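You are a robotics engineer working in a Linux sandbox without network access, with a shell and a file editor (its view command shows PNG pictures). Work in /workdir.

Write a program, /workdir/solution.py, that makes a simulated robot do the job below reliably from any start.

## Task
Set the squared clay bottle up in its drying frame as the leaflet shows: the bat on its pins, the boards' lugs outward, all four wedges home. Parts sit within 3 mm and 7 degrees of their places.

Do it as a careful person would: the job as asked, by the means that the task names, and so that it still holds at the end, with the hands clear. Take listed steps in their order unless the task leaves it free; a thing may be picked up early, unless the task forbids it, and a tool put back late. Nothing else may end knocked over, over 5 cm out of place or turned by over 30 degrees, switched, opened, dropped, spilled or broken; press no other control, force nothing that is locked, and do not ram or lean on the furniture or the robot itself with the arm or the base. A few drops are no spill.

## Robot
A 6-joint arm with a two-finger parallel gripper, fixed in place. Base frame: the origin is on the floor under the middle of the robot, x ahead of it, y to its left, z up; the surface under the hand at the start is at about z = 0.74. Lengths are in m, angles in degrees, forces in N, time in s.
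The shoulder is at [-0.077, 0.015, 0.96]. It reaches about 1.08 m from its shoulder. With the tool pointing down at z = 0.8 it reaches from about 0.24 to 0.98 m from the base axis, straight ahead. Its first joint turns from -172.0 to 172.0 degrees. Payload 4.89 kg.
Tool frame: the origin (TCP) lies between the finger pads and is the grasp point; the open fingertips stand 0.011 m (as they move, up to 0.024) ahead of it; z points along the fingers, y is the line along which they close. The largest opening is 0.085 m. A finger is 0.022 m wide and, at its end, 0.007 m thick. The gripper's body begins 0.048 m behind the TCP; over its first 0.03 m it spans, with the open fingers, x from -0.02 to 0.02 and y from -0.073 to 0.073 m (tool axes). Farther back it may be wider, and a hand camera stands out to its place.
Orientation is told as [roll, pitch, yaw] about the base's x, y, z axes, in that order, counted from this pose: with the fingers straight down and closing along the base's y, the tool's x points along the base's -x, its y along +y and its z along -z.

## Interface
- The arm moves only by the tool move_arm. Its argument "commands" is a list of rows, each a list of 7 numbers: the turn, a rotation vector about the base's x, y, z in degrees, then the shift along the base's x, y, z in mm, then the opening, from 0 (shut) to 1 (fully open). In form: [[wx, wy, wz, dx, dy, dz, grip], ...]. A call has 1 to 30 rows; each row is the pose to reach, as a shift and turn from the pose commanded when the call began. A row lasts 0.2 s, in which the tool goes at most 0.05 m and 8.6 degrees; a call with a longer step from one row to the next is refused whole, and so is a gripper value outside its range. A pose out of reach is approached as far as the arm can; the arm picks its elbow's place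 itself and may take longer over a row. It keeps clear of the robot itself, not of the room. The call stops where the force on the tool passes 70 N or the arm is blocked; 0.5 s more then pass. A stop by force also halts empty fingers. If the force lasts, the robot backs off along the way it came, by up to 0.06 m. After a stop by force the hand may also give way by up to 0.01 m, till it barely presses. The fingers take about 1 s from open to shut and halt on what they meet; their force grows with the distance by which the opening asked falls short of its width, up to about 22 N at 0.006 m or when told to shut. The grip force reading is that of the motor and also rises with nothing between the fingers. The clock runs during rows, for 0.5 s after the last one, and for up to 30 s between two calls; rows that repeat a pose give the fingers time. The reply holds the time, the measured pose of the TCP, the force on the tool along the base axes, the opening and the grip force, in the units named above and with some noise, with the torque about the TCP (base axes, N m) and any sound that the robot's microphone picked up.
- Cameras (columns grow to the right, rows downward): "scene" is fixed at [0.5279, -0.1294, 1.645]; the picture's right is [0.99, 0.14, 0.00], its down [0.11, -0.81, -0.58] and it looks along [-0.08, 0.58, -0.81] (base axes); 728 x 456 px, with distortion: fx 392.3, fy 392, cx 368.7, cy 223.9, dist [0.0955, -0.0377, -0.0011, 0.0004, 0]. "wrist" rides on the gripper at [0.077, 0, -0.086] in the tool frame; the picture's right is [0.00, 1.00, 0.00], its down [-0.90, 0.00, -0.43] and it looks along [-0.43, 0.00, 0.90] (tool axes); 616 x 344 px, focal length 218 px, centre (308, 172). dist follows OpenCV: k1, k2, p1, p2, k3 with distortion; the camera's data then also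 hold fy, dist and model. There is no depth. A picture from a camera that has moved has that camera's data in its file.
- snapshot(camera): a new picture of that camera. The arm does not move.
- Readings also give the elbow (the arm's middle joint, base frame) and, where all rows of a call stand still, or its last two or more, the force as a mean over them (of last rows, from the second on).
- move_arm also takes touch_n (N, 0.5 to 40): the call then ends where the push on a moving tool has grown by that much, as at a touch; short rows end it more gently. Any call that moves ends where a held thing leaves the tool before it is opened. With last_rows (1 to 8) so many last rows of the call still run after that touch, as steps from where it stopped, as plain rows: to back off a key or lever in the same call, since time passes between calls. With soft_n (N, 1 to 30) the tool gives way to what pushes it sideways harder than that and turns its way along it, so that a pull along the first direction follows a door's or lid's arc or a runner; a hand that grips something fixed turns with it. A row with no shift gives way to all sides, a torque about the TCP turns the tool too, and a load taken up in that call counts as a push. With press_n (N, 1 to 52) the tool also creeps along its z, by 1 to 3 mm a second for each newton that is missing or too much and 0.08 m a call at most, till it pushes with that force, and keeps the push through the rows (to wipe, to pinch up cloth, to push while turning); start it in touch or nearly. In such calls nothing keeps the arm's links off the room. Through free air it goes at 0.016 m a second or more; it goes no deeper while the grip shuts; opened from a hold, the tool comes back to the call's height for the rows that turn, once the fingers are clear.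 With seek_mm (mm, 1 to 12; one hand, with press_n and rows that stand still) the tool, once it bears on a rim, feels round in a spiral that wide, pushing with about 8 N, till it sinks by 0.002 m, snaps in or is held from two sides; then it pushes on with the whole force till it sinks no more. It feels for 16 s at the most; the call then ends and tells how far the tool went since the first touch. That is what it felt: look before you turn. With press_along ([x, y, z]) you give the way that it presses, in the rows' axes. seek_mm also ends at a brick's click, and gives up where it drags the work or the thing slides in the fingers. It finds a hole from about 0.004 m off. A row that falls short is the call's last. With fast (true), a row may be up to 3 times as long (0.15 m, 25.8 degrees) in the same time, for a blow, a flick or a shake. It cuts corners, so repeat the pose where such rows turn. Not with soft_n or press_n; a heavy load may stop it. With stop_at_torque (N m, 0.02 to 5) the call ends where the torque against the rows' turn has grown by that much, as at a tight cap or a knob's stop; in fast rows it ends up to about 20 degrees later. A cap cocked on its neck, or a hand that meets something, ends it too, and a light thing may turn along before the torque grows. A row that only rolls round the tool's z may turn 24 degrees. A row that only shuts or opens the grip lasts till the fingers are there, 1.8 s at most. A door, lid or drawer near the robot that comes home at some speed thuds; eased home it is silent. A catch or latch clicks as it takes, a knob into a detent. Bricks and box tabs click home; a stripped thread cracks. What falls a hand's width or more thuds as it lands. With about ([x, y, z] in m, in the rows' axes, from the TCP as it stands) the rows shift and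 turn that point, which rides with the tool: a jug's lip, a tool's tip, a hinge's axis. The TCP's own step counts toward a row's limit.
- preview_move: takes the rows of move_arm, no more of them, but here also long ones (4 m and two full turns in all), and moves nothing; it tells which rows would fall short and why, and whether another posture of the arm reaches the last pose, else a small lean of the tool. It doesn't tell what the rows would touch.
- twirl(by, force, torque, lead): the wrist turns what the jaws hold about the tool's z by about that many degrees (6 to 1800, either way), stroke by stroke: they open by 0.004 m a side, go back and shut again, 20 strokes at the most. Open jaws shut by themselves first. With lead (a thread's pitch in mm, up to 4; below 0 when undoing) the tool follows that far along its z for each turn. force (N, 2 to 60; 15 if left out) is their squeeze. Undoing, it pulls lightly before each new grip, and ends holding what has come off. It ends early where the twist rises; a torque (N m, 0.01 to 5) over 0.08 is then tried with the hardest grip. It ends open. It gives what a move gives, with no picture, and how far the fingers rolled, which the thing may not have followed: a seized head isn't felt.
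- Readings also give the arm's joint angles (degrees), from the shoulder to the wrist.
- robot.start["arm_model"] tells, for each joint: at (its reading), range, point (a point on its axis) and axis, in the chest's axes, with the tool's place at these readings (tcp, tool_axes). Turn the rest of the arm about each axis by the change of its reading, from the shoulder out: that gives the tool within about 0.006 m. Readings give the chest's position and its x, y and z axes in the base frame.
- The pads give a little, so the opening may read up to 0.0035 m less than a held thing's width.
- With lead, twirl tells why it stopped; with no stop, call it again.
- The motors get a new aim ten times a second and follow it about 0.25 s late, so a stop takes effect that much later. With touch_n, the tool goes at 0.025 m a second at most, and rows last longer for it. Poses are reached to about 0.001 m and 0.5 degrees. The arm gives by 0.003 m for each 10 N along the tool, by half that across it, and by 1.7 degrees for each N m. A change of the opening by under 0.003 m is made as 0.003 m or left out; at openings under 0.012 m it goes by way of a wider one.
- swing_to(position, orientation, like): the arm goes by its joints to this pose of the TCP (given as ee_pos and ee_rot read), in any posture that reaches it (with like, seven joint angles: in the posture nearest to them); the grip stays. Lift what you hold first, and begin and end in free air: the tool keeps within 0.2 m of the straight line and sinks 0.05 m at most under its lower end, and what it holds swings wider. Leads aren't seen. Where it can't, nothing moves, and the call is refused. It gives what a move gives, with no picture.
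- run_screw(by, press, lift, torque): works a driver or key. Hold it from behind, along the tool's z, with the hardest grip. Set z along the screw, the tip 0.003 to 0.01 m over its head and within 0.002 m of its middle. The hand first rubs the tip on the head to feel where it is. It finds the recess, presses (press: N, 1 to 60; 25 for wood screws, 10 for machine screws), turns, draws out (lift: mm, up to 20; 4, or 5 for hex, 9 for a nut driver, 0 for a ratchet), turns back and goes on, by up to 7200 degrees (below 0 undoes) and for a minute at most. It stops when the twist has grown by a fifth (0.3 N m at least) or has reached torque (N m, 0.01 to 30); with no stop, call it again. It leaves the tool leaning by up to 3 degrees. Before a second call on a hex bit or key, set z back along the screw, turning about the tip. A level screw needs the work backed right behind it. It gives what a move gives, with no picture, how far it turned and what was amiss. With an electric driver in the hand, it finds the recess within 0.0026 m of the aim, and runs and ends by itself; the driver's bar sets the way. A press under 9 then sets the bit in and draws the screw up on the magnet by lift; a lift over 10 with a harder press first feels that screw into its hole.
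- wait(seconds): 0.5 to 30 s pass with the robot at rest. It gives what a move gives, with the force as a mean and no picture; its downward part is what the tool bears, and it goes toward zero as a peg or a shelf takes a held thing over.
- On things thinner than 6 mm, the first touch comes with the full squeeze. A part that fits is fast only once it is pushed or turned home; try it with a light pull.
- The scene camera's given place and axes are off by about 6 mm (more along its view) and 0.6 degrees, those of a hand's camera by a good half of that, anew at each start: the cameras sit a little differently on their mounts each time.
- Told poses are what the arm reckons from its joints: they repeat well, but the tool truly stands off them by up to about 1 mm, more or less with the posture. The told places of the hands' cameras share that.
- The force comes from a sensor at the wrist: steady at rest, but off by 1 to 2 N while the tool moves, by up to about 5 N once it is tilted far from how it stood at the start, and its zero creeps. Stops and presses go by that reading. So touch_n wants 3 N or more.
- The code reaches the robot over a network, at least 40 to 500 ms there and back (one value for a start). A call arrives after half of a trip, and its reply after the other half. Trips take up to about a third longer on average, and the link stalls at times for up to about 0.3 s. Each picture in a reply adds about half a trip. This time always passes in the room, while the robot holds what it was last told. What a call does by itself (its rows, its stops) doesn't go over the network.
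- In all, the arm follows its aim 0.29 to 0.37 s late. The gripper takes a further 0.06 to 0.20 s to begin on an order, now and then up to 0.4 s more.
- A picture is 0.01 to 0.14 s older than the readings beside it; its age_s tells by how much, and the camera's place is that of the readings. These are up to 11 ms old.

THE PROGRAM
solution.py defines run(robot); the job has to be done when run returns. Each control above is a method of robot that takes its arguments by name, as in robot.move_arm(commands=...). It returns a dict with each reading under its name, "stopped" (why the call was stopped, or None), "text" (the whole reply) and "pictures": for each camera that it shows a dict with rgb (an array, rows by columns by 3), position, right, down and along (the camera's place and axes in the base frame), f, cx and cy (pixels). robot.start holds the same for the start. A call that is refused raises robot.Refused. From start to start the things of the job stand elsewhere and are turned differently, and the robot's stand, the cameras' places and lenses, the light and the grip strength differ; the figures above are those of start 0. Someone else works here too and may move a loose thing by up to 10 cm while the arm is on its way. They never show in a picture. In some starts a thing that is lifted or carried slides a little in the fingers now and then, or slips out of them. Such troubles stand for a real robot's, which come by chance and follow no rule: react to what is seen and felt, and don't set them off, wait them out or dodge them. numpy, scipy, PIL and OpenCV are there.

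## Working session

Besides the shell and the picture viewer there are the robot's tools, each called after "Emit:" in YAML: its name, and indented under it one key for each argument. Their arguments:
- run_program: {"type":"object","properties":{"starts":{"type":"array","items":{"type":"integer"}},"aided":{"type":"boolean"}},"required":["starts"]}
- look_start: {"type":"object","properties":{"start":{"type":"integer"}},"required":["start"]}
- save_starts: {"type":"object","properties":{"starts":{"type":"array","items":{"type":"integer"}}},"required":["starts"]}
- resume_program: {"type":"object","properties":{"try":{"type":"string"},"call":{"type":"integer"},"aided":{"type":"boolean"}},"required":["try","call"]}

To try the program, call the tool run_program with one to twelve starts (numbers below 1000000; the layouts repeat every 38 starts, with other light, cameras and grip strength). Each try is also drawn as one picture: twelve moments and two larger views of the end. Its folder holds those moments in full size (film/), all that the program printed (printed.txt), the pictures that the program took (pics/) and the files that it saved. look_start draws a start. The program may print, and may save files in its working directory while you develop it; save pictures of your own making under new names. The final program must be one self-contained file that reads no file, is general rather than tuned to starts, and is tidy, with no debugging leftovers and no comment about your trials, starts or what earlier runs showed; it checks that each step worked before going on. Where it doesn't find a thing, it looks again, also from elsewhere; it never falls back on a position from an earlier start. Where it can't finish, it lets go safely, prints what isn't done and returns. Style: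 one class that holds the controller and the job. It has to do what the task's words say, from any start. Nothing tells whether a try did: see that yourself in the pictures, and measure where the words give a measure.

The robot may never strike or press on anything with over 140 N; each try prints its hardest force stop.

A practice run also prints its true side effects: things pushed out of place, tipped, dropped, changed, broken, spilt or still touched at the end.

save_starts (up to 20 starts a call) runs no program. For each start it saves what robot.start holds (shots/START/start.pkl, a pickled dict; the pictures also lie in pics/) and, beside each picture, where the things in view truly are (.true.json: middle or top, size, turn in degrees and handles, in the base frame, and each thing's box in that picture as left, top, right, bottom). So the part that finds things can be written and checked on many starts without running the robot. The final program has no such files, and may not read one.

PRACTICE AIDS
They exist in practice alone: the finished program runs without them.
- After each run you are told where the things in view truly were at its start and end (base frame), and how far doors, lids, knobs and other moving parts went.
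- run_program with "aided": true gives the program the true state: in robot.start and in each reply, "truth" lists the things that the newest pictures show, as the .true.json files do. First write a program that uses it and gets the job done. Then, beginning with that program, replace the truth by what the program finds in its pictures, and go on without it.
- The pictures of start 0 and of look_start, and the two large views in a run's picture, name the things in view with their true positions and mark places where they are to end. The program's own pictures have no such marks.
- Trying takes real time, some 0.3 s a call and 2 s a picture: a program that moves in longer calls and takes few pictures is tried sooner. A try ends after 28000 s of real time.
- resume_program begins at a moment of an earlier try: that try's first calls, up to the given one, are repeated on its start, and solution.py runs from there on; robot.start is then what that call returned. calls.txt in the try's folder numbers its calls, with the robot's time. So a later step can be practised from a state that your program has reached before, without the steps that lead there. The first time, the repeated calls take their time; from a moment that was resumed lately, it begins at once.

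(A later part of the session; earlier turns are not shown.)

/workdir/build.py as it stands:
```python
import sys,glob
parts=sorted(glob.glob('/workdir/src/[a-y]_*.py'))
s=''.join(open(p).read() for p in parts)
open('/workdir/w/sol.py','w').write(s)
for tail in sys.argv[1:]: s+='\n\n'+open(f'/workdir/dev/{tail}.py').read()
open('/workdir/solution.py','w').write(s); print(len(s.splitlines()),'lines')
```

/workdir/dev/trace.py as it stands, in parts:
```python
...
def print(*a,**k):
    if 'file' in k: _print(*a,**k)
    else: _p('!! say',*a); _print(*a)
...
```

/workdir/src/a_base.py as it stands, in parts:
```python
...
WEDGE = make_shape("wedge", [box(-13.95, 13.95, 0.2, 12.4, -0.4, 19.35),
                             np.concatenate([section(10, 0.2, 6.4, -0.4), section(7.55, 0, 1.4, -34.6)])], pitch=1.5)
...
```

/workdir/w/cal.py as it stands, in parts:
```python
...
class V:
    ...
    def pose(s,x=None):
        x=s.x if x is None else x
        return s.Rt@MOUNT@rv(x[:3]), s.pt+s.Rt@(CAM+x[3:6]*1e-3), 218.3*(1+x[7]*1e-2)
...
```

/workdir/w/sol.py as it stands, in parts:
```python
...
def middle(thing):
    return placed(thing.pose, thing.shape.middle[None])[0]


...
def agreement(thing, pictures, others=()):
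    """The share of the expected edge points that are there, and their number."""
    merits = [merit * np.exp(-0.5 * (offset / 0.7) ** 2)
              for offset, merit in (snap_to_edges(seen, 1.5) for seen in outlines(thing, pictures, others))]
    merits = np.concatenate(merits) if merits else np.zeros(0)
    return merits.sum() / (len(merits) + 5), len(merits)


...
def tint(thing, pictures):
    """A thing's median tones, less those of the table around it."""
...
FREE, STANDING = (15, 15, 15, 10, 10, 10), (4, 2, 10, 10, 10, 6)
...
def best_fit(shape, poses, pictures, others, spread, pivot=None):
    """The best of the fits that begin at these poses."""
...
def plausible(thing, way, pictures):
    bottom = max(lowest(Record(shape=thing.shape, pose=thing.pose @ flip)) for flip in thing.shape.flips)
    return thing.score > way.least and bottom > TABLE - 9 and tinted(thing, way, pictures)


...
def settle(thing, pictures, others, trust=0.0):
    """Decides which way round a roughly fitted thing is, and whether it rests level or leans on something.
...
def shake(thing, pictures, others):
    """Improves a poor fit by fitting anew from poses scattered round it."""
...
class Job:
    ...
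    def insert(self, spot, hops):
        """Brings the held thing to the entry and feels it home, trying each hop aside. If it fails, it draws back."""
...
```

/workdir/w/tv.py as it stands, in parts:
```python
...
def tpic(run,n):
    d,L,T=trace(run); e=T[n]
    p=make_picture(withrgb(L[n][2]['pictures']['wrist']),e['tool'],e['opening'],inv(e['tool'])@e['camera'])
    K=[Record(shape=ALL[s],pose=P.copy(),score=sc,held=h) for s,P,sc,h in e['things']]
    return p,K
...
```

```bash
cd /workdir && cat src/d_find.py
```

```text
# ---------------------------------------------------------------- finding things

def tones(picture):
    """Brightness, redness and blueness of each pixel, as logarithms."""
    red, green, blue = np.log(blur(picture.rgb.astype(np.float32), 0.8) + 8).transpose(2, 0, 1)
    return np.dstack([(red + green + blue) / 3, red - green, blue - red])


def tint(thing, pictures):
    """A thing's median tones, less those of the table around it."""
    found = []
    around = middle(thing) * [1, 1, 0] + np.concatenate([ring(r, TABLE) for r in (60, 100, 140, 180)])
    for picture in pictures:
        both = []
        for points in (placed(thing.pose, thing.shape.inner), around):
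            pixels = project(picture, points)[0][None]
            usable = sample(picture.usable, pixels, cv2.INTER_NEAREST)[0] > 0
            both.append(sample(picture.tones, pixels)[0, usable])
        if min(map(len, both)) > 10:
            found.append(np.median(both[0], 0) - np.median(both[1], 0))
    return np.median(found, 0) if found else np.zeros(3)


def edge_directions(pictures, grid):
    """Where the pictures agree on edges at the grid's height: a complex number of twice the normal's angle."""
    total, count = 0.0, 0.7
    for picture in pictures:
        image, valid = from_above(picture, picture.tones * np.float32([1.0, 2.0, 1.0]), grid, 56)
        dx, dy = (cv2.Sobel(image, -1, k, 1 - k, scale=1 / 8) for k in (1, 0))
        doubled = (dx * dx - dy * dy).sum(2) + 2j * (dx * dy).sum(2)
        valid = cv2.erode(valid.astype(np.uint8), np.ones((3, 3), np.uint8))
        total, count = total + valid * doubled / (np.abs(doubled) + 0.07 ** 2), count + valid
    field = (total / count).astype(np.complex64)
    field = np.dstack([field.real, field.imag])
    return blur(field, 0.7) - blur(field, 5.0)


def guesses(shape, rest, levels, period, fields, count):
    """Poses at which the shape's level edges, turned about the vertical, match the edge directions best."""
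    step, size = fields.step, int(shape.radius / fields.step) + 3
    overhead = Record(camera=shift(z=5000) @ turn(x=180), f=4200.0, centre=np.array([200.0, 200.0]),
                      usable=np.ones((400, 400), np.uint8))
    seen = outline(Record(shape=shape, pose=rest), overhead)
    points, normals = placed(rest, shape.points[seen.index]), seen.normals * [1, -1]
    layers = [(fields.at(z), np.abs(points[:, 2] - z) < 7) for z in levels]
    yaws = np.linspace(0, period, max(1, int(np.radians(period) * shape.radius / 5)), endpoint=False)
    best, best_yaw = np.full(fields.grid.shape[:2], -1.0, np.float32), np.zeros(fields.grid.shape[:2])
    for yaw in yaws:
        score = 0.0
        for field, use in layers:
            spin = np.exp(1j * np.radians(yaw))
            spots = (points[use, :2] @ [1, 1j]) * spin / step + size * (1 + 1j)
            kernel = np.zeros((2 * size + 1, 2 * size + 1), complex)
            np.add.at(kernel, (spots.imag.round().astype(int), spots.real.round().astype(int)),
                      (normals[use] @ [1, 1j] * spin) ** 2 / sum(use.sum() for _, use in layers))
            score += cv2.filter2D(field[..., 0], -1, kernel.real) + cv2.filter2D(field[..., 1], -1, kernel.imag)
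        best_yaw[score > best] = yaw
        best = np.maximum(best, score)
    peaks = np.argwhere(best == cv2.dilate(best, np.ones((9, 9), np.uint8)))
    peaks = peaks[np.argsort(-best[tuple(peaks.T)])[:count]]
    return [shift(*fields.grid[row, col, :2]) @ turn(z=best_yaw[row, col]) @ rest for row, col in peaks]


def edge_fields(pictures, centre, reach, step=3.0):
    """Edge directions over a square of the table, worked out for each height when it is first asked for."""
    grid = level_grid([centre[0], centre[1], 0.0], reach, step)

    @lru_cache(None)
    def at(z):
        return edge_directions(pictures, grid + np.float32(z * UP))
    return Record(grid=grid, step=step, at=at)


# Spreads of fits: how far a thing may turn about x, y and z, and shift along them.
LEVEL, BEDDED = (0.2, 0.2, 10, 10, 10, 3), (0.02, 0.02, 10, 10, 10, 0.15)
FREE, STANDING = (15, 15, 15, 10, 10, 10), (4, 2, 10, 10, 10, 6)
DOUBTFUL = 0.45
BOARD_MIDDLE = shift(z=BOARD_HEIGHT / 2)
BOARD_FLAT = turn(x=-90) @ inv(BOARD_MIDDLE)
BOARD_FLIPS = [BOARD_MIDDLE @ flip @ inv(BOARD_MIDDLE) for flip in (turn(), turn(y=180), turn(z=180), turn(x=180))]


def rest(pose, levels, period, least, tints, spread=LEVEL, variants=(turn(),), usual=True):
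    """A way of resting: the pose over the origin, the heights of its top edges, the turn after which it looks
    the same, the agreement and range of tints that it must show, and the changes from which fits begin."""
    return Record(pose=pose, levels=levels, period=period, least=least, tints=np.array(tints), spread=spread,
                  variants=variants, usual=usual)


def leaning_board(roll, pitch):
    """A board with one edge or corner on the table."""
    pose = turn(x=pitch) @ turn(y=roll) @ BOARD_FLAT
    heights = placed(pose, BOARD.points)[:, 2]
    levels = range(746, round(TABLE + np.ptp(heights)) + 7, 13)
    return rest(shift(z=TABLE - heights.min()) @ pose, levels, 360, 0.42, WOOD, FREE, BOARD_FLIPS[::2], False)


# Ranges of brightness, redness and blueness, against the table's.
WOOD, PALE = [(-0.7, -0.15, -0.25), (0.9, 0.12, 0.35)], [(0.15, -0.22, -0.2), (1.0, 0.06, 0.4)]
GREY, BROWN = [(-1.2, -0.4, 0.08), (0.5, -0.02, 0.9)], [(-1.3, 0.08, -0.9), (-0.05, 0.42, 0.0)]
RED = [(-1.4, 0.35, -2.0), (0.3, 1.4, -0.3)]
BOARD_LEANS = [BOARD_MIDDLE @ shift(y=-rise) @ turn(x=pitch) @ inv(BOARD_MIDDLE)
               for rise, pitch in ((0, 5), (0, -5), (10, 0), (18, 16), (18, -16), (26, 0))]
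BOARD_STANDS = [shift(x=x) @ flip for x in (0, 11, -11) for flip in BOARD_FLIPS[::2]]
WEDGE_FLIP = shift(y=6.3) @ turn(z=180) @ shift(y=-6.3)
WEDGE_LIES = [turn(x=90), shift(z=12.6) @ turn(x=-90), shift(z=14) @ turn(y=90), shift(z=14) @ turn(y=-90),
              shift(z=HEAD_HEIGHT) @ turn(x=180)]
TILTS = [turn()] + [turn(*polar(14, azimuth, 0.0)) for azimuth in range(0, 360, 60)]

WHEEL.rests = [rest(shift(z=785), [785], 1, 0.35, GREY)]
BAT.rests = [rest(shift(z=797), [797, 779], 180, 0.38, WOOD)]
BAT.rests += [rest(shift(z=z), [z, z - SLOT_DEPTH], 180, 0.38, WOOD, FREE, TILTS, False) for z in (770, 790, 815)]
BOTTLE.rests = [rest(shift(z=TABLE + z), [888 + z], 1, 0.3, GREY, LEVEL, [turn(z=yaw) for yaw in (0, 30, 60)], z == 0)
                for z in (0, 57, 72)]
BOTTLE.rests.append(rest(shift(0, 75, TABLE + 28) @ turn(x=90), [770], 360, 0.3, GREY, FREE, usual=False))
COLLAR.rests = [rest(shift(z=TABLE), [756], 90, 0.33, BROWN)]
COLLAR.rests += [rest(shift(z=z), [z + COLLAR_HEIGHT], 90, 0.33, BROWN, FREE, TILTS, False)
                 for z in (755, 780, 890, 912)]
RACK.rests = [rest(shift(z=TABLE), [766], 180, 0.45, WOOD, variants=[shift(y=y) for y in (0, 52, -52)])]
BOARD.rests = [rest(shift(z=z - 3) @ BOARD_FLAT, [z], 180, 0.42, PALE, FREE, BOARD_LEANS, z < 780)
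               for z in (753, 772, 795, 818)]
BOARD.rests += [rest(shift(z=z), [z + 115], 180, 0.3, WOOD, STANDING, BOARD_STANDS, z < 780) for z in (743, 796)]
BOARD.rests += [leaning_board(roll, pitch) for roll, pitch in (
    (90, 0), (90, 10), (33, 0), (62, 0), (0, 32), (0, 56), (35, 18), (-35, 18))]
WEDGE.rests = [rest(shift(0, -6.3, z), [z + HEAD_HEIGHT], 180, 0.25, RED, variants=[shift(y=y) for y in (0, 13, -13)],
                    usual=z < 800) for z in (784, 904)]
WEDGE.rests += [rest(shift(z=z) @ WEDGE_LIES[lie], [z + top], 360, 0.3, RED, FREE, (turn(), WEDGE_FLIP), False)
                for z in (TABLE, 787, 810, 905) for lie, top in ((0, 10), (2, 25), (4, 20))]

# The exact poses in which things rest level; the first few of them are those to put a thing down in.
BOARD.beds = [shift(z=TABLE + 4.73) @ turn(x=-84.4), shift(z=TABLE + 5) @ turn(x=90)] + [
    shift(z=TABLE + z) @ end for z in (0, RACK_FLOOR) for end in BOARD_FLIPS[:2]]
BAT.beds = [shift(z=z) for z in (767, 797, 812)]
BOTTLE.beds = [shift(z=TABLE), shift(z=TABLE + 28) @ turn(x=90)]
COLLAR.beds = RACK.beds = [shift(z=TABLE)]
WEDGE.beds = [shift(z=z) @ lie for z in (TABLE, 784) for lie in WEDGE_LIES] + [shift(z=784)]
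BOARD.put_downs, WEDGE.put_downs = BOARD.beds[:3], WEDGE.beds[:4]
BAT.put_downs, BOTTLE.put_downs, COLLAR.put_downs = BAT.beds[:1], BOTTLE.beds[:1], COLLAR.beds
# The turns after which things look nearly the same.
WHEEL.flips = BAT.flips = BOTTLE.flips = COLLAR.flips = RACK.flips = [turn()]
BOARD.flips, WEDGE.flips = BOARD_FLIPS, [turn(), WEDGE_FLIP]


def nearest_pictures(pictures, point, count=7):
    """The nearest pictures that have this point in view."""
    def shows(picture):
        return sample(picture.usable, project(picture, point[None])[0][None], cv2.INTER_NEAREST)[0, 0]
    return sorted(filter(shows, pictures), key=lambda picture: norm(picture.camera[:3, 3] - point))[:count]


def best_fit(shape, poses, pictures, others, spread, pivot=None):
    """The best of the fits that begin at these poses."""
    trials = [Record(shape=shape, pose=pose) for pose in poses]
    best = trials[0] if len(trials) == 1 else max(
        trials, key=lambda trial: fit(trial, pictures, others, spread, pivot, reaches=(6, 3.5, 2)))
    best.score = fit(best, pictures, others, spread, pivot)
    return best


def coincide(thing, other, share=0.2):
    """Whether two things take up the same room."""
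    return (depth_in(other.shape, placed(inv(other.pose) @ thing.pose, thing.shape.inner)) < 1).mean() > share


def tinted(thing, way, pictures, slack=0.0):
    tone = tint(thing, pictures)
    return ((way.tints[0] - slack < tone) & (tone < way.tints[1] + slack)).all()


def plausible(thing, way, pictures):
    bottom = max(lowest(Record(shape=thing.shape, pose=thing.pose @ flip)) for flip in thing.shape.flips)
    return thing.score > way.least and bottom > TABLE - 9 and tinted(thing, way, pictures)


def lowest(thing):
    return placed(thing.pose, thing.shape.points)[:, 2].min()


def bedded(thing, bed):
    """The nearest pose to a thing's that differs from bed only by a level shift and a turn about the vertical."""
    spin = thing.pose[:3, :3] @ bed[:3, :3].T
    pose = turn(z=bearing((spin[0, 0] + spin[1, 1], spin[1, 0] - spin[0, 1]))) @ bed
    return shift(*(middle(thing) - placed(pose, thing.shape.middle[None])[0])[:2]) @ pose


def evidence(thing, pictures, others):
    """Edge points that are there count for a pose, those that are missing against it."""
    found = (snap_to_edges(seen, 1.5) for seen in outlines(thing, pictures, others))
    return sum((np.sqrt(merit) * np.exp(-0.5 * offset ** 2) - 0.28).sum() for offset, merit in found)


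def settle(thing, pictures, others, trust=0.0):
    """Decides which way round a roughly fitted thing is, and whether it rests level or leans on something.
    The present way round begins with a lead of trust."""
    others = [other for other in others if other is not thing]
    best = []
    for flip in thing.shape.flips:
        free = Record(shape=thing.shape, pose=thing.pose @ flip, level=False)
        fit(free, pictures, others, FREE, reaches=(2.5, 1.5))
        propped = gaps(placed(free.pose, free.shape.points), others).min() < 4
        sunk = max(0.0, TABLE - 3 - lowest(free))
        free.merit = evidence(free, pictures, others) * (0.85 if propped else 0.4) - 10 * sunk
        trials = [free]
        for bed in thing.shape.beds:
            trial = Record(shape=thing.shape, pose=bedded(free, bed), level=True)
            if apart(trial.pose, free.pose)[0] < 14 and norm(middle(trial) - middle(free)) < 9:
                fit(trial, pictures, others, BEDDED, reaches=(4, 2.5, 1.5, 1.5))
                trial.merit = evidence(trial, pictures, others)
                trials.append(trial)
        best.append(max(trials, key=lambda trial: trial.merit))
    best[0].merit += trust
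    best.sort(key=lambda trial: -trial.merit)
    thing.pose, thing.level = best[0].pose, best[0].level
    thing.lead = best[0].merit - best[1].merit if best[1:] else np.inf
    thing.score = agreement(thing, pictures, others)[0]


def orient_wheel(wheel, pictures, others):
    def pins_at(yaw):
        return Record(shape=PINS, pose=wheel.pose @ turn(z=yaw))
    pins = max(map(pins_at, range(0, 180, 2)), key=lambda trial: agreement(trial, pictures, others)[0])
    fit(pins, pictures, others, (0.01, 0.01, 3, 0.1, 0.1, 0.1), reaches=(2, 1.5, 1.5))
    wheel.pose = pins.pose


def orient_stand(stand, pictures, others):
    """Turns the stand as these pictures show it, if they show it better than any before."""
    poses = [stand.pose @ turn(z=yaw) for yaw in range(0, 90, 10)]
    trial = best_fit(STAND, poses, pictures, others, (0.1, 0.1, 5, 2, 2, 0.2))
    merit = evidence(trial, pictures, others)
    if merit > stand.merit:
        stand.pose, stand.merit = trial.pose, merit


def candidates(shape, way, known, pictures, fields):
    """Fits of a shape in one way of resting, from the best guess on, where the colour is right and nothing known is."""
    for pose in guesses(shape, way.pose, way.levels, way.period, fields, 40):
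        starts = [Record(shape=shape, pose=pose @ variant) for variant in way.variants]
        near = nearest_pictures(pictures, middle(starts[0]))
        if any(tinted(start, way, near, 0.06) and not any(coincide(start, other, 0.6) for other in known)
               for start in starts):
            yield best_fit(shape, [start.pose for start in starts], near, known, way.spread), way, near


def shake(thing, pictures, others):
    """Improves a poor fit by fitting anew from poses scattered round it."""
    random = np.random.default_rng(0)
    for flip in islice(cycle(thing.shape.flips), 70):
        scatter = random.normal(0, (9, 9, 4, 4, 4, 5))
        trial = Record(shape=thing.shape, pose=nudged(thing.pose @ flip, shift(*middle(thing)), scatter))
        trial.score = fit(trial, pictures, others, FREE, reaches=(6, 3.5, 2, 1.5))
        if trial.score > thing.score and not any(coincide(trial, other) for other in others):
            vars(thing).update(vars(trial))


def find(shape, count, known, pictures, fields, unusual=False):
    """Up to count things of this shape that the pictures show besides the known ones."""
    fits = [candidate for way in shape.rests if way.usual or unusual
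            for candidate in islice(candidates(shape, way, known, pictures, fields), 2 * count + 2 * way.usual)]
    hopeful = sorted(((thing, near) for thing, way, near in fits if tinted(thing, way, near)
                      and not any(coincide(thing, other) for other in known)), key=lambda pair: -pair[0].score)
    if unusual and shape is not RACK and sum(thing.score > DOUBTFUL for thing, near in hopeful) < count:
        for thing, near in hopeful[:8]:
            shake(thing, near, known)
    found = []
    while len(found) < count:
        fitting = [thing for thing, way, near in fits
                   if plausible(thing, way, near) and not any(coincide(thing, other) for other in known + found)]
        if not fitting:
            break
        found.append(max(fitting, key=lambda thing: thing.score))
        for thing, way, near in fits:
            if 0 < norm(middle(thing) - middle(found[-1])) < 2 * shape.radius:
                thing.score = fit(thing, near, known + found, way.spread, reaches=(3, 2, 1.5))
    return found


def rack_of(wedges, pictures, others):
    """The rack that these wedges stand in."""
    poses = [wedges[0].pose @ flip @ shift(0, y, -WEDGE_RACK_HEIGHT) for flip in WEDGE.flips for y in WEDGE_SLOTS]
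    spots = np.array([middle(wedge) for wedge in wedges])
    reaches = np.array([np.abs(placed(inv(pose), spots)[:, 1]).max() for pose in poses])
    poses = [pose for pose, reach in zip(poses, reaches) if reach < max(90, reaches.min() + 1)]
    rack = best_fit(WEDGE_RACK, poses, nearest_pictures(pictures, spots.mean(0)), others, (0.1, 0.1, 4, 2, 0.3, 0.5))
    return Record(**vars(rack), lead=0.0)


def orient_rack(rack, pictures, others):
    """Turns the wedges' rack end for end if the pictures speak for that. Only it shows on which side the blades are."""
    same, turned = (Record(shape=WEDGE_RACK, pose=rack.pose @ flip) for flip in WEDGE.flips)
    for trial in (same, turned):
        fit(trial, pictures, others, (0.1, 0.1, 1, 1, 0.3, 0.5), reaches=(2.5, 1.5))
    lead = min(rack.lead, 15.0) + evidence(same, pictures, others) - evidence(turned, pictures, others)
    rack.pose, rack.lead = turned.pose if lead < 0 else rack.pose, abs(lead)


def off_slot(pose, rack):
    """How far the blade of a wedge at this pose is from the nearest slot of its rack."""
    return min(norm((inv(rack.pose) @ pose @ shift(y=3.15))[:2, 3] - (0, y + 3.15)) for y in WEDGE_SLOTS)


def map_room(pictures, things, centre, step=6.0):
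    """Distances to the edge of the bare table, and to whatever else may stand tall: leaflet, pots, walls."""
    grid = level_grid([centre[0], centre[1], TABLE], 800, step)
    layers, weights = [], []
    for picture in pictures:
        bare = np.ones_like(picture.usable)
        for thing in things:
            pixels, depth = project(picture, placed(thing.pose, np.concatenate(thing.shape.solids)))
            if depth.min() > 30:
                cv2.fillConvexPoly(bare, cv2.convexHull(pixels.round().astype(np.int32)), 0)
        tone, valid = from_above(picture, blur(picture.tones, 2.0), grid, 62)
        valid &= from_above(picture, cv2.erode(bare, np.ones((11, 11), np.uint8)), grid)[0] > 0
        layers.append(tone)
        weights.append(valid * unit(picture.camera[:3, 3] - grid)[..., 2] ** 6)
    layers, weights = np.array(layers), np.array(weights)
    close = norm(grid[..., :2] - centre[:2], axis=2) < 300
    usual = np.median(layers[(weights > 0) & close], 0)
    odd = (norm((layers - usual) * [0.0, 2.0, 1.0], axis=3) > 0.36) | (layers[..., 0] - usual[0] > 0.4)
    wood = ((weights * ~odd).sum(0) > 0.5 * weights.sum(0)).astype(np.uint8)
    for thing in things:
        spots = (placed(thing.pose, np.concatenate(thing.shape.solids))[:, :2] - grid[0, 0, :2]) / step
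        footprint = cv2.convexHull(spots.round().astype(np.int32))
        cv2.fillConvexPoly(wood, footprint, 1)
        cv2.polylines(wood, [footprint], True, 1, 7)
    wood = cv2.morphologyEx(wood, cv2.MORPH_OPEN, np.ones((5, 5), np.uint8))
    wood = cv2.morphologyEx(wood, cv2.MORPH_CLOSE, np.ones((7, 7), np.uint8))
    table = np.zeros_like(wood)
    cv2.drawContours(table, [max(cv2.findContours(wood, cv2.RETR_EXTERNAL, cv2.CHAIN_APPROX_SIMPLE)[0],
                                 key=cv2.contourArea)], 0, 1, -1)
    table = cv2.morphologyEx(table, cv2.MORPH_OPEN, cv2.getStructuringElement(cv2.MORPH_ELLIPSE, (25, 25))) > 0
    in_front = grid[..., :2] @ unit(centre[:2]) < norm(centre[:2]) - 60

    def signed(mask):
        within, without = (cv2.distanceTransform(side.astype(np.uint8), cv2.DIST_L2, 5) for side in (mask, ~mask))
        return step * np.where(mask, within - 0.5, 0.5 - without)
    return Record(corner=grid[0, 0, :2], step=step, inside=signed(table), clear=signed(table | in_front))


def look_up(room, layer, points):
    cells = np.clip(((points[..., :2] - room.corner) / room.step).round().astype(int), 0, len(layer) - 1)
    return layer[cells[..., 1], cells[..., 0]]
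```

```bash
cd /workdir && cat src/c_fit.py && cat w/t_refit.py && cat dev/drop.py && cat w/tv.py
```

```text
# ---------------------------------------------------------------- fitting shapes to pictures

def middle(thing):
    return placed(thing.pose, thing.shape.middle[None])[0]


def blocked(shape, points, eye):
    """Which points the shape hides from the eye, all in the shape's frame."""
    near = shape.planes[:, :3] @ points.T + shape.planes[:, 3:]
    far = shape.planes[:, :3] @ eye[:, None] + shape.planes[:, 3:]
    crossing = near / np.where(near == far, 1e-9, near - far)
    enter = np.maximum.reduceat(np.where(near > 0, np.where(far > 0, 2.0, crossing), 0.0), shape.first)
    leave = np.minimum.reduceat(np.where(far > 0, crossing, 1.0), shape.first)
    return (enter < leave).any(0)


def outline(thing, picture, others=(), spacing=1.6):
    """The points on a thing's edges that this picture should show, with their pixels and normals there."""
    shape, eye = thing.shape, picture.camera[:3, 3]
    own_eye = placed(inv(thing.pose), eye[None])[0]
    sight = own_eye - shape.points
    one, other = (sight * shape.one).sum(1) > 0, (sight * shape.other).sum(1) > 0
    index = np.flatnonzero(np.where(shape.sharp, one | other, one != other))
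    scale = picture.f / norm(own_eye - shape.middle)
    index = index[:int(len(index) * min(1.0, shape.pitch * scale / spacing))]
    points = placed(thing.pose, shape.points[index])
    pixels, depth = project(picture, points)
    along = project(picture, points + shape.along[index] @ thing.pose[:3, :3].T)[0] - pixels
    cell = np.clip(pixels.round().astype(int), 0, np.array(picture.usable.shape[::-1]) - 1)
    long_enough = norm(along, axis=1) * depth > (0.12 + 0.06 * (index % 4)) * picture.f
    keep = (picture.usable[cell[:, 1], cell[:, 0]] > 0) & long_enough & (points[:, 2] > TABLE - 6)
    if keep.any():
        keep[keep] = ~blocked(shape, shape.lifted[index[keep]], own_eye)
    ray = unit(middle(thing) - eye)
    for rival in others:
        if rival is not thing and keep.any() and \
                norm(np.cross(middle(rival) - eye, ray)) < rival.shape.radius + shape.radius:
            back = inv(rival.pose)
            starts = points[keep] + unit(eye - points[keep])
            keep[keep] = ~blocked(rival.shape, placed(back, starts), placed(back, eye[None])[0])
    return Record(picture=picture, index=index[keep], pixels=pixels[keep],
                  normals=unit(along[keep])[:, ::-1] * [1, -1])


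def slopes(picture):
    """The picture's layers of colour gradients, each with the steepness from which on one counts as an edge."""
    if picture.slopes is None:
        rgb = blur(picture.rgb.astype(np.float32), 0.7)
        dx, dy = (cv2.Sobel(rgb, -1, k, 1 - k, scale=1 / 8) for k in (1, 0))
        light = blur(rgb.mean(2), 4.0) + 25
        grain = np.median((np.sqrt((dx ** 2 + dy ** 2).sum(2)) / light)[picture.usable > 0])
        picture.slopes = [Record(dx=dx, dy=dy, edge=light * (0.012 + 1.8 * grain))]
    return picture.slopes


def overlaid(pictures):
    """The last picture, with only those edges that most of them share: of a held thing, not of what passes behind."""
    return Record(**{**vars(pictures[-1]), "slopes": [layer for picture in pictures for layer in slopes(picture)]})


def snap_to_edges(seen, reach):
    """For each outline point: how far along its normal the likeliest edge lies, and how much like an edge that is."""
    steps = np.arange(-reach - 0.5, reach + 0.6, 0.5)
    normal = seen.normals[:, None, :].astype(np.float32)
    spots = seen.pixels[:, None] + steps[:, None] * normal
    profiles = []
    for layer in slopes(seen.picture):
        dx, dy = sample(layer.dx, spots), sample(layer.dy, spots)
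        across = norm(dx * normal[..., :1] + dy * normal[..., 1:], axis=2)
        askew = norm(dx * normal[..., 1:] - dy * normal[..., :1], axis=2)
        profiles.append([across, np.maximum(across - askew, 0)] / sample(layer.edge, seen.pixels[None])[0, :, None])
    across, strength = np.sort(profiles, 0)[(len(profiles) - 1) // 2]
    before, peak, after = across[:, :-2], across[:, 1:-1], across[:, 2:]
    merit = (strength ** 2 / (1 + strength ** 2))[:, 1:-1] * ((peak > before) & (peak >= after))
    best = (np.arange(len(merit)), (merit * np.exp(-0.5 * (steps[1:-1] / reach) ** 2)).argmax(1))
    nudge = 0.25 * (before[best] - after[best]) / np.minimum(before[best] - 2 * peak[best] + after[best], -1e-6)
    return steps[1:-1][best[1]] + np.clip(nudge, -0.25, 0.25), merit[best]


def edge_offsets(thing, picture, others):
    """For each of a thing's edge points, the offset of a clear edge: inf if there is none, nan if out of sight."""
    offsets = np.full(len(thing.shape.points), np.nan)
    for seen in outlines(thing, [picture], others):
        offset, merit = snap_to_edges(seen, 1.5)
        offsets[seen.index] = np.where(merit > 0.3, offset, np.inf)
    return offsets


def outlines(thing, pictures, others, spacing=1.6):
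    return [seen for seen in (outline(thing, picture, others, spacing) for picture in pictures) if len(seen.index) > 3]


def agreement(thing, pictures, others=()):
    """The share of the expected edge points that are there, and their number."""
    merits = [merit * np.exp(-0.5 * (offset / 0.7) ** 2)
              for offset, merit in (snap_to_edges(seen, 1.5) for seen in outlines(thing, pictures, others))]
    merits = np.concatenate(merits) if merits else np.zeros(0)
    return merits.sum() / (len(merits) + 5), len(merits)


def nudged(pose, pivot, state):
    """A pose, turned and shifted by six numbers along the pivot's axes."""
    return pivot @ shift(*state[3:]) @ turn(*state[:3]) @ inv(pivot) @ pose


def fit(thing, pictures, others, spread, pivot=None, reaches=(5, 3, 2, 1.5)):
    """Moves a thing onto its edges. spread tells how far it may turn and shift along the pivot's axes."""
    pivot = shift(*middle(thing)) if pivot is None else pivot
    start, state = thing.pose, np.zeros(6)
    prior = np.diag(np.asarray(spread, float) ** -2.0)
    for reach in reaches:
        rows, offsets, merits = [], [], []
        for seen in outlines(thing, pictures, others):
            offset, merit = snap_to_edges(seen, reach)
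            picture, points = seen.picture, placed(thing.pose, thing.shape.points[seen.index])
            slant = (seen.normals * (seen.pixels - picture.centre)).sum(1, keepdims=True)
            pull = np.hstack([picture.f * seen.normals, -slant]) / project(picture, points)[1][:, None]
            pull = pull @ picture.camera[:3, :3].T @ pivot[:3, :3]
            lever = placed(inv(pivot), points) - state[3:]
            rows.append(np.hstack([np.radians(np.cross(lever, pull)), pull]))
            offsets.append(offset)
            merits.append(merit)
        if not rows:
            break
        rows, offsets, merits = np.concatenate(rows), np.concatenate(offsets), np.concatenate(merits)
        step = np.zeros(6)
        for scale in (reach, reach / 2, reach / 3, reach / 4):
            weights = merits / (1 + ((offsets - rows @ step) / scale) ** 2)
            step = np.linalg.solve(rows.T @ (rows * weights[:, None]) + prior,
                                   rows.T @ (offsets * weights) - prior @ state)
        state += step
        thing.pose = nudged(start, pivot, state)
    return agreement(thing, pictures, others)[0]
"""re-run refit variants on logged board inspections"""
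import sys,re; sys.path.insert(0,'/workdir/w')
from tv import *
def go(run,n,line):
    d,L,T=trace(run); ns=[k for k in T if T[k]['by']=='refit' and n-4<=k<=n]
    if not ns: return
    before=max(k for k in T if k<ns[0])
    pics=[tpic(run,k)[0] for k in ns]; K=tpic(run,n)[1]
    at=np.array(eval(re.search(r'board(\[.*?\])',line).group(1)),float)
    b=min((t for t in K if t.shape is BOARD),key=lambda t:norm(middle(t)-at)); O=[t for t in K if t is not b]
    out=[]
    for mode in ('plain','shake'):
        t=Record(shape=BOARD,pose=b.pose.copy()); t.score=agreement(t,pics,O)[0]
        if mode=='shake': shake(t,pics,O)
        settle(t,pics,O,0.0)
        out.append('%s %.2f L%3.0f t%3.0f%s d%3.0f'%(mode,t.score,t.lead,np.degrees(np.arccos(t.pose[2,2])),' ' if t.level else '~',apart(t.pose,b.pose)[0]))
    print(run,n,line.split(']')[2][:20],'|',' | '.join(out),flush=True)
for f in sorted(glob.glob('/workdir/runs/0[12]*/trace.txt')):
    run=f.split('/')[-2]
    if run<'019': continue
    for l in open(f):
        m=re.match(r'\[(\d+) .*refit True board\[.*?\] ([\d.]+) L(\d+) t(\d+)(~?)',l)
        if m and (float(m[2])<0.52 or m[5] or int(m[3])<30): go(run,int(m[1]),l)
_DROP=Record(rng=None,left=None,count=0)
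_ODDS={'bat':.3,'bottle':.25,'collar':.5,'board':.22,'wedge':.4}
_take0,_send0=Job.take,Job.send
def _take(self,plan,pictures):
    if _DROP.rng is None: _DROP.rng=np.random.default_rng(int(abs(self.mount).sum()*1e6)%2**31)
    _DROP.left=None
    if _DROP.count<6 and _DROP.rng.random()<_ODDS[plan.thing.shape.name]: _DROP.left=int(_DROP.rng.integers(5,42))
    return _take0(self,plan,pictures)
def _send(self,poses,**options):
    moving=apart(poses[0],poses[-1])[1]>0.01 or apart(self.tool,poses[0])[1]>0.01
    if options and self.held: _DROP.left=None
    if not self.held or _DROP.left is None or not moving: return _send0(self,poses,**options)
    if _DROP.left>=len(poses):
        _DROP.left-=len(poses); return _send0(self,poses)
    k,_DROP.left=_DROP.left,None; _DROP.count+=1
    if k: _send0(self,poses[:k])
    lost,self.held=self.held,None; self.opening=min(85.,self.grip.opening+(0 if lost.shape is BAT else 4))
    _send0(self,[self.tool]*6)
    self.lose(lost,middle(lost))
    raise InterruptedError(f"(test) let the {lost.shape.name} fall")
Job.take,Job.send=_take,_send
"""tv.py run n1 n2 ... : overlays of traced pictures (by call number)"""
import sys; sys.path.insert(0,'/workdir/w')
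from rl import *
ALL={s.name:s for s in (BOARD,BAT,BOTTLE,COLLAR,WEDGE,RACK,WEDGE_RACK,WHEEL,STAND)}
_c={}
def trace(run):
    if run not in _c:
        d,L=readlog(run); _c[run]=d,L,{e['n']:e for e in pickle.load(open(d+'/trace.pkl','rb'))}
    return _c[run]
def tpic(run,n):
    d,L,T=trace(run); e=T[n]
    p=make_picture(withrgb(L[n][2]['pictures']['wrist']),e['tool'],e['opening'],inv(e['tool'])@e['camera'])
    K=[Record(shape=ALL[s],pose=P.copy(),score=sc,held=h) for s,P,sc,h in e['things']]
    return p,K
if __name__=='__main__':
    a=sys.argv[1:]; raw='-r' in a; full='-f' in a; a=[x for x in a if x[0]!='-']; run=a[0]; ims=[]
    if len(a)==1: print([(n,e['by']) for n,e in trace(run)[2].items()]); sys.exit()
    for n in map(int,a[1:]):
        p,K=tpic(run,n); im=overlay(p,[] if raw else K,1 if full else 2)
        if not full: im=im[40:620,300:932]
        cv2.putText(im,str(n),(5,20),0,0.6,(0,255,255),2); ims.append(im)
    mont(ims,'/workdir/w/m1.png',2 if full or len(ims) in (2,4) else 3,1)
```

```bash
cd /workdir && awk -F'[][ ]' '$2>=600 && $2<=690' runs/029_start2003/trace.txt | cut -c1-260 | head -40; cat > w/t_w.py <<'EOF'
import sys; sys.path.insert(0,'/workdir/w')
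from tv import *
run='029_start2003'
for ns in ((618,621),(633,636),(665,668),(678,681)):
    pics=[tpic(run,k)[0] for k in ns]; K=tpic(run,ns[-1])[1]
    b=min((t for t in K if t.shape is WEDGE),key=lambda t:norm(middle(t)-[-31,892,754])); O=[t for t in K if t is not b]
    print(ns,middle(b).round(1),b.score,b.pose[:3,:3].round(2).tolist())
    for level in (True,False):
        way = min(b.shape.rests, key=lambda way: norm(np.abs(way.pose[2, :3]) - np.abs(b.pose[2, :3])))
        t=best_fit(WEDGE,[b.pose],pics,O,way.spread if level else FREE)
        s0=t.score
        settle(t,pics,O,0.0)
        print('  ',round(s0,2),round(t.score,2),t.level,round(t.lead),middle(t).round(1),tint(t,pics).round(2),plausible(t,way,pics))
        break
    t=Record(shape=WEDGE,pose=b.pose.copy()); t.score=agreement(t,pics,O)[0]; shake(t,pics,O); s0=t.score; settle(t,pics,O,0.0)
    print('  shake',round(s0,2),round(t.score,2),t.level,round(t.lead),middle(t).round(1),t.pose[:3,:3].round(2).tolist())
EOF
python build.py log drop trace >/dev/null; python w/t_w.py
```

```text
[600 t1334]   there 0.49 n88 of 0.50 
[602 t1339]   there 0.51 n81 of 0.50 
[606 t1347]   weight 0.60 
[609 t1353] !! lose wedge[195, 770, 955] 0.50 L20 t0
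[609 t1353] !! say Trying again: (test) let the wedge fall.
[609 t1353] !! search [195. 770. 770.]
[615 t1364] found wedge[-2, 871, 798] 0.50 L5 t48~ | missing []
[621 t1383] refit False wedge[-2, 871, 798] 0.50 L5 t48~ moved (0.0 0.0 -0.0 | -0.0 -0.0 -0.0)
[630 t1402] found wedge[-34, 895, 754] 0.44 L4 t90 | missing []
[636 t1429] refit False wedge[-34, 895, 754] 0.44 L4 t90 moved (0.0 -0.0 0.0 | -0.0 -0.0 -0.0)
[662 t1486] found wedge[-34, 894, 754] 0.48 L30 t90 | missing []
[662 t1486] ===== wedge 4
[668 t1513] refit False wedge[-34, 894, 754] 0.48 L30 t90 moved (0.0 0.0 -0.0 | 0.0 -0.0 0.0)
[668 t1513] !! lose wedge[-34, 894, 754] 0.48 L30 t90
[668 t1513] !! say Trying again: a wedge is not where it was.
[668 t1513] !! search [-34. 894. 770.]
[675 t1528] found wedge[-31, 892, 754] 0.47 L36 t90 | missing []
[675 t1528] ===== wedge 4
[681 t1543] refit True wedge[-31, 892, 754] 0.48 L98 t90 moved (-0.1 0.1 -0.1 | 0.6 -0.0 -0.0)
[681 t1543] take wedge cost 15.4 to !! table grasp (14.0 6.3 6.0 | -0.0 -90.0 -0.0) out 1
[684 t1551]   there 0.59 n134 of 0.48 
[686 t1556]   there 0.54 n99 of 0.48 
[690 t1564]   weight 0.48 
(618, 621) [ -2.3 870.9 798.4] 0.49740381773355297 [[-0.63, 0.66, 0.42], [-0.73, -0.3, -0.62], [-0.29, -0.69, 0.66]]
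   0.09 0.12 False 5 [ -0.3 866.9 805.5] [-0.15  0.03 -0.1 ] False
  shake 0.23 0.22 False 13 [  4.3 853.5 820.5] [[-0.64, 0.77, 0.09], [-0.6, -0.41, -0.69], [-0.49, -0.49, 0.72]]
(633, 636) [-34.4 894.9 754. ] 0.43639373421876415 [[-0.0, -0.84, 0.54], [-0.0, 0.54, 0.84], [-1.0, 0.0, -0.0]]
   0.31 0.29 True 18 [-35.3 895.  754. ] [-0.64  0.74 -1.  ] False
  shake 0.56 0.5 True 87 [-30.8 892.1 753.9] [[-0.0, 0.95, 0.33], [0.0, -0.33, 0.95], [1.0, 0.0, -0.0]]
(665, 668) [-33.8 893.9 754. ] 0.48116378540616106 [[-0.0, -0.83, 0.55], [-0.0, 0.55, 0.83], [-1.0, 0.0, -0.0]]
   0.31 0.3 True 7 [-35.5 895.  754. ] [-0.7   0.76 -1.05] False
  shake 0.53 0.51 True 82 [-30.9 892.2 753.9] [[0.0, 0.95, 0.32], [0.0, -0.32, 0.95], [1.0, -0.0, -0.0]]
(678, 681) [-30.8 892.1 753.9] 0.47637120543891953 [[-0.0, 0.95, 0.32], [0.0, -0.32, 0.95], [1.0, 0.0, -0.0]]
   0.52 0.5 True 78 [-30.7 892.2 753.9] [-0.7   0.74 -0.99] True
  shake 0.52 0.5 True 78 [-30.7 892.2 753.9] [[-0.0, 0.95, 0.32], [0.0, -0.32, 0.95], [1.0, 0.0, -0.0]]
```

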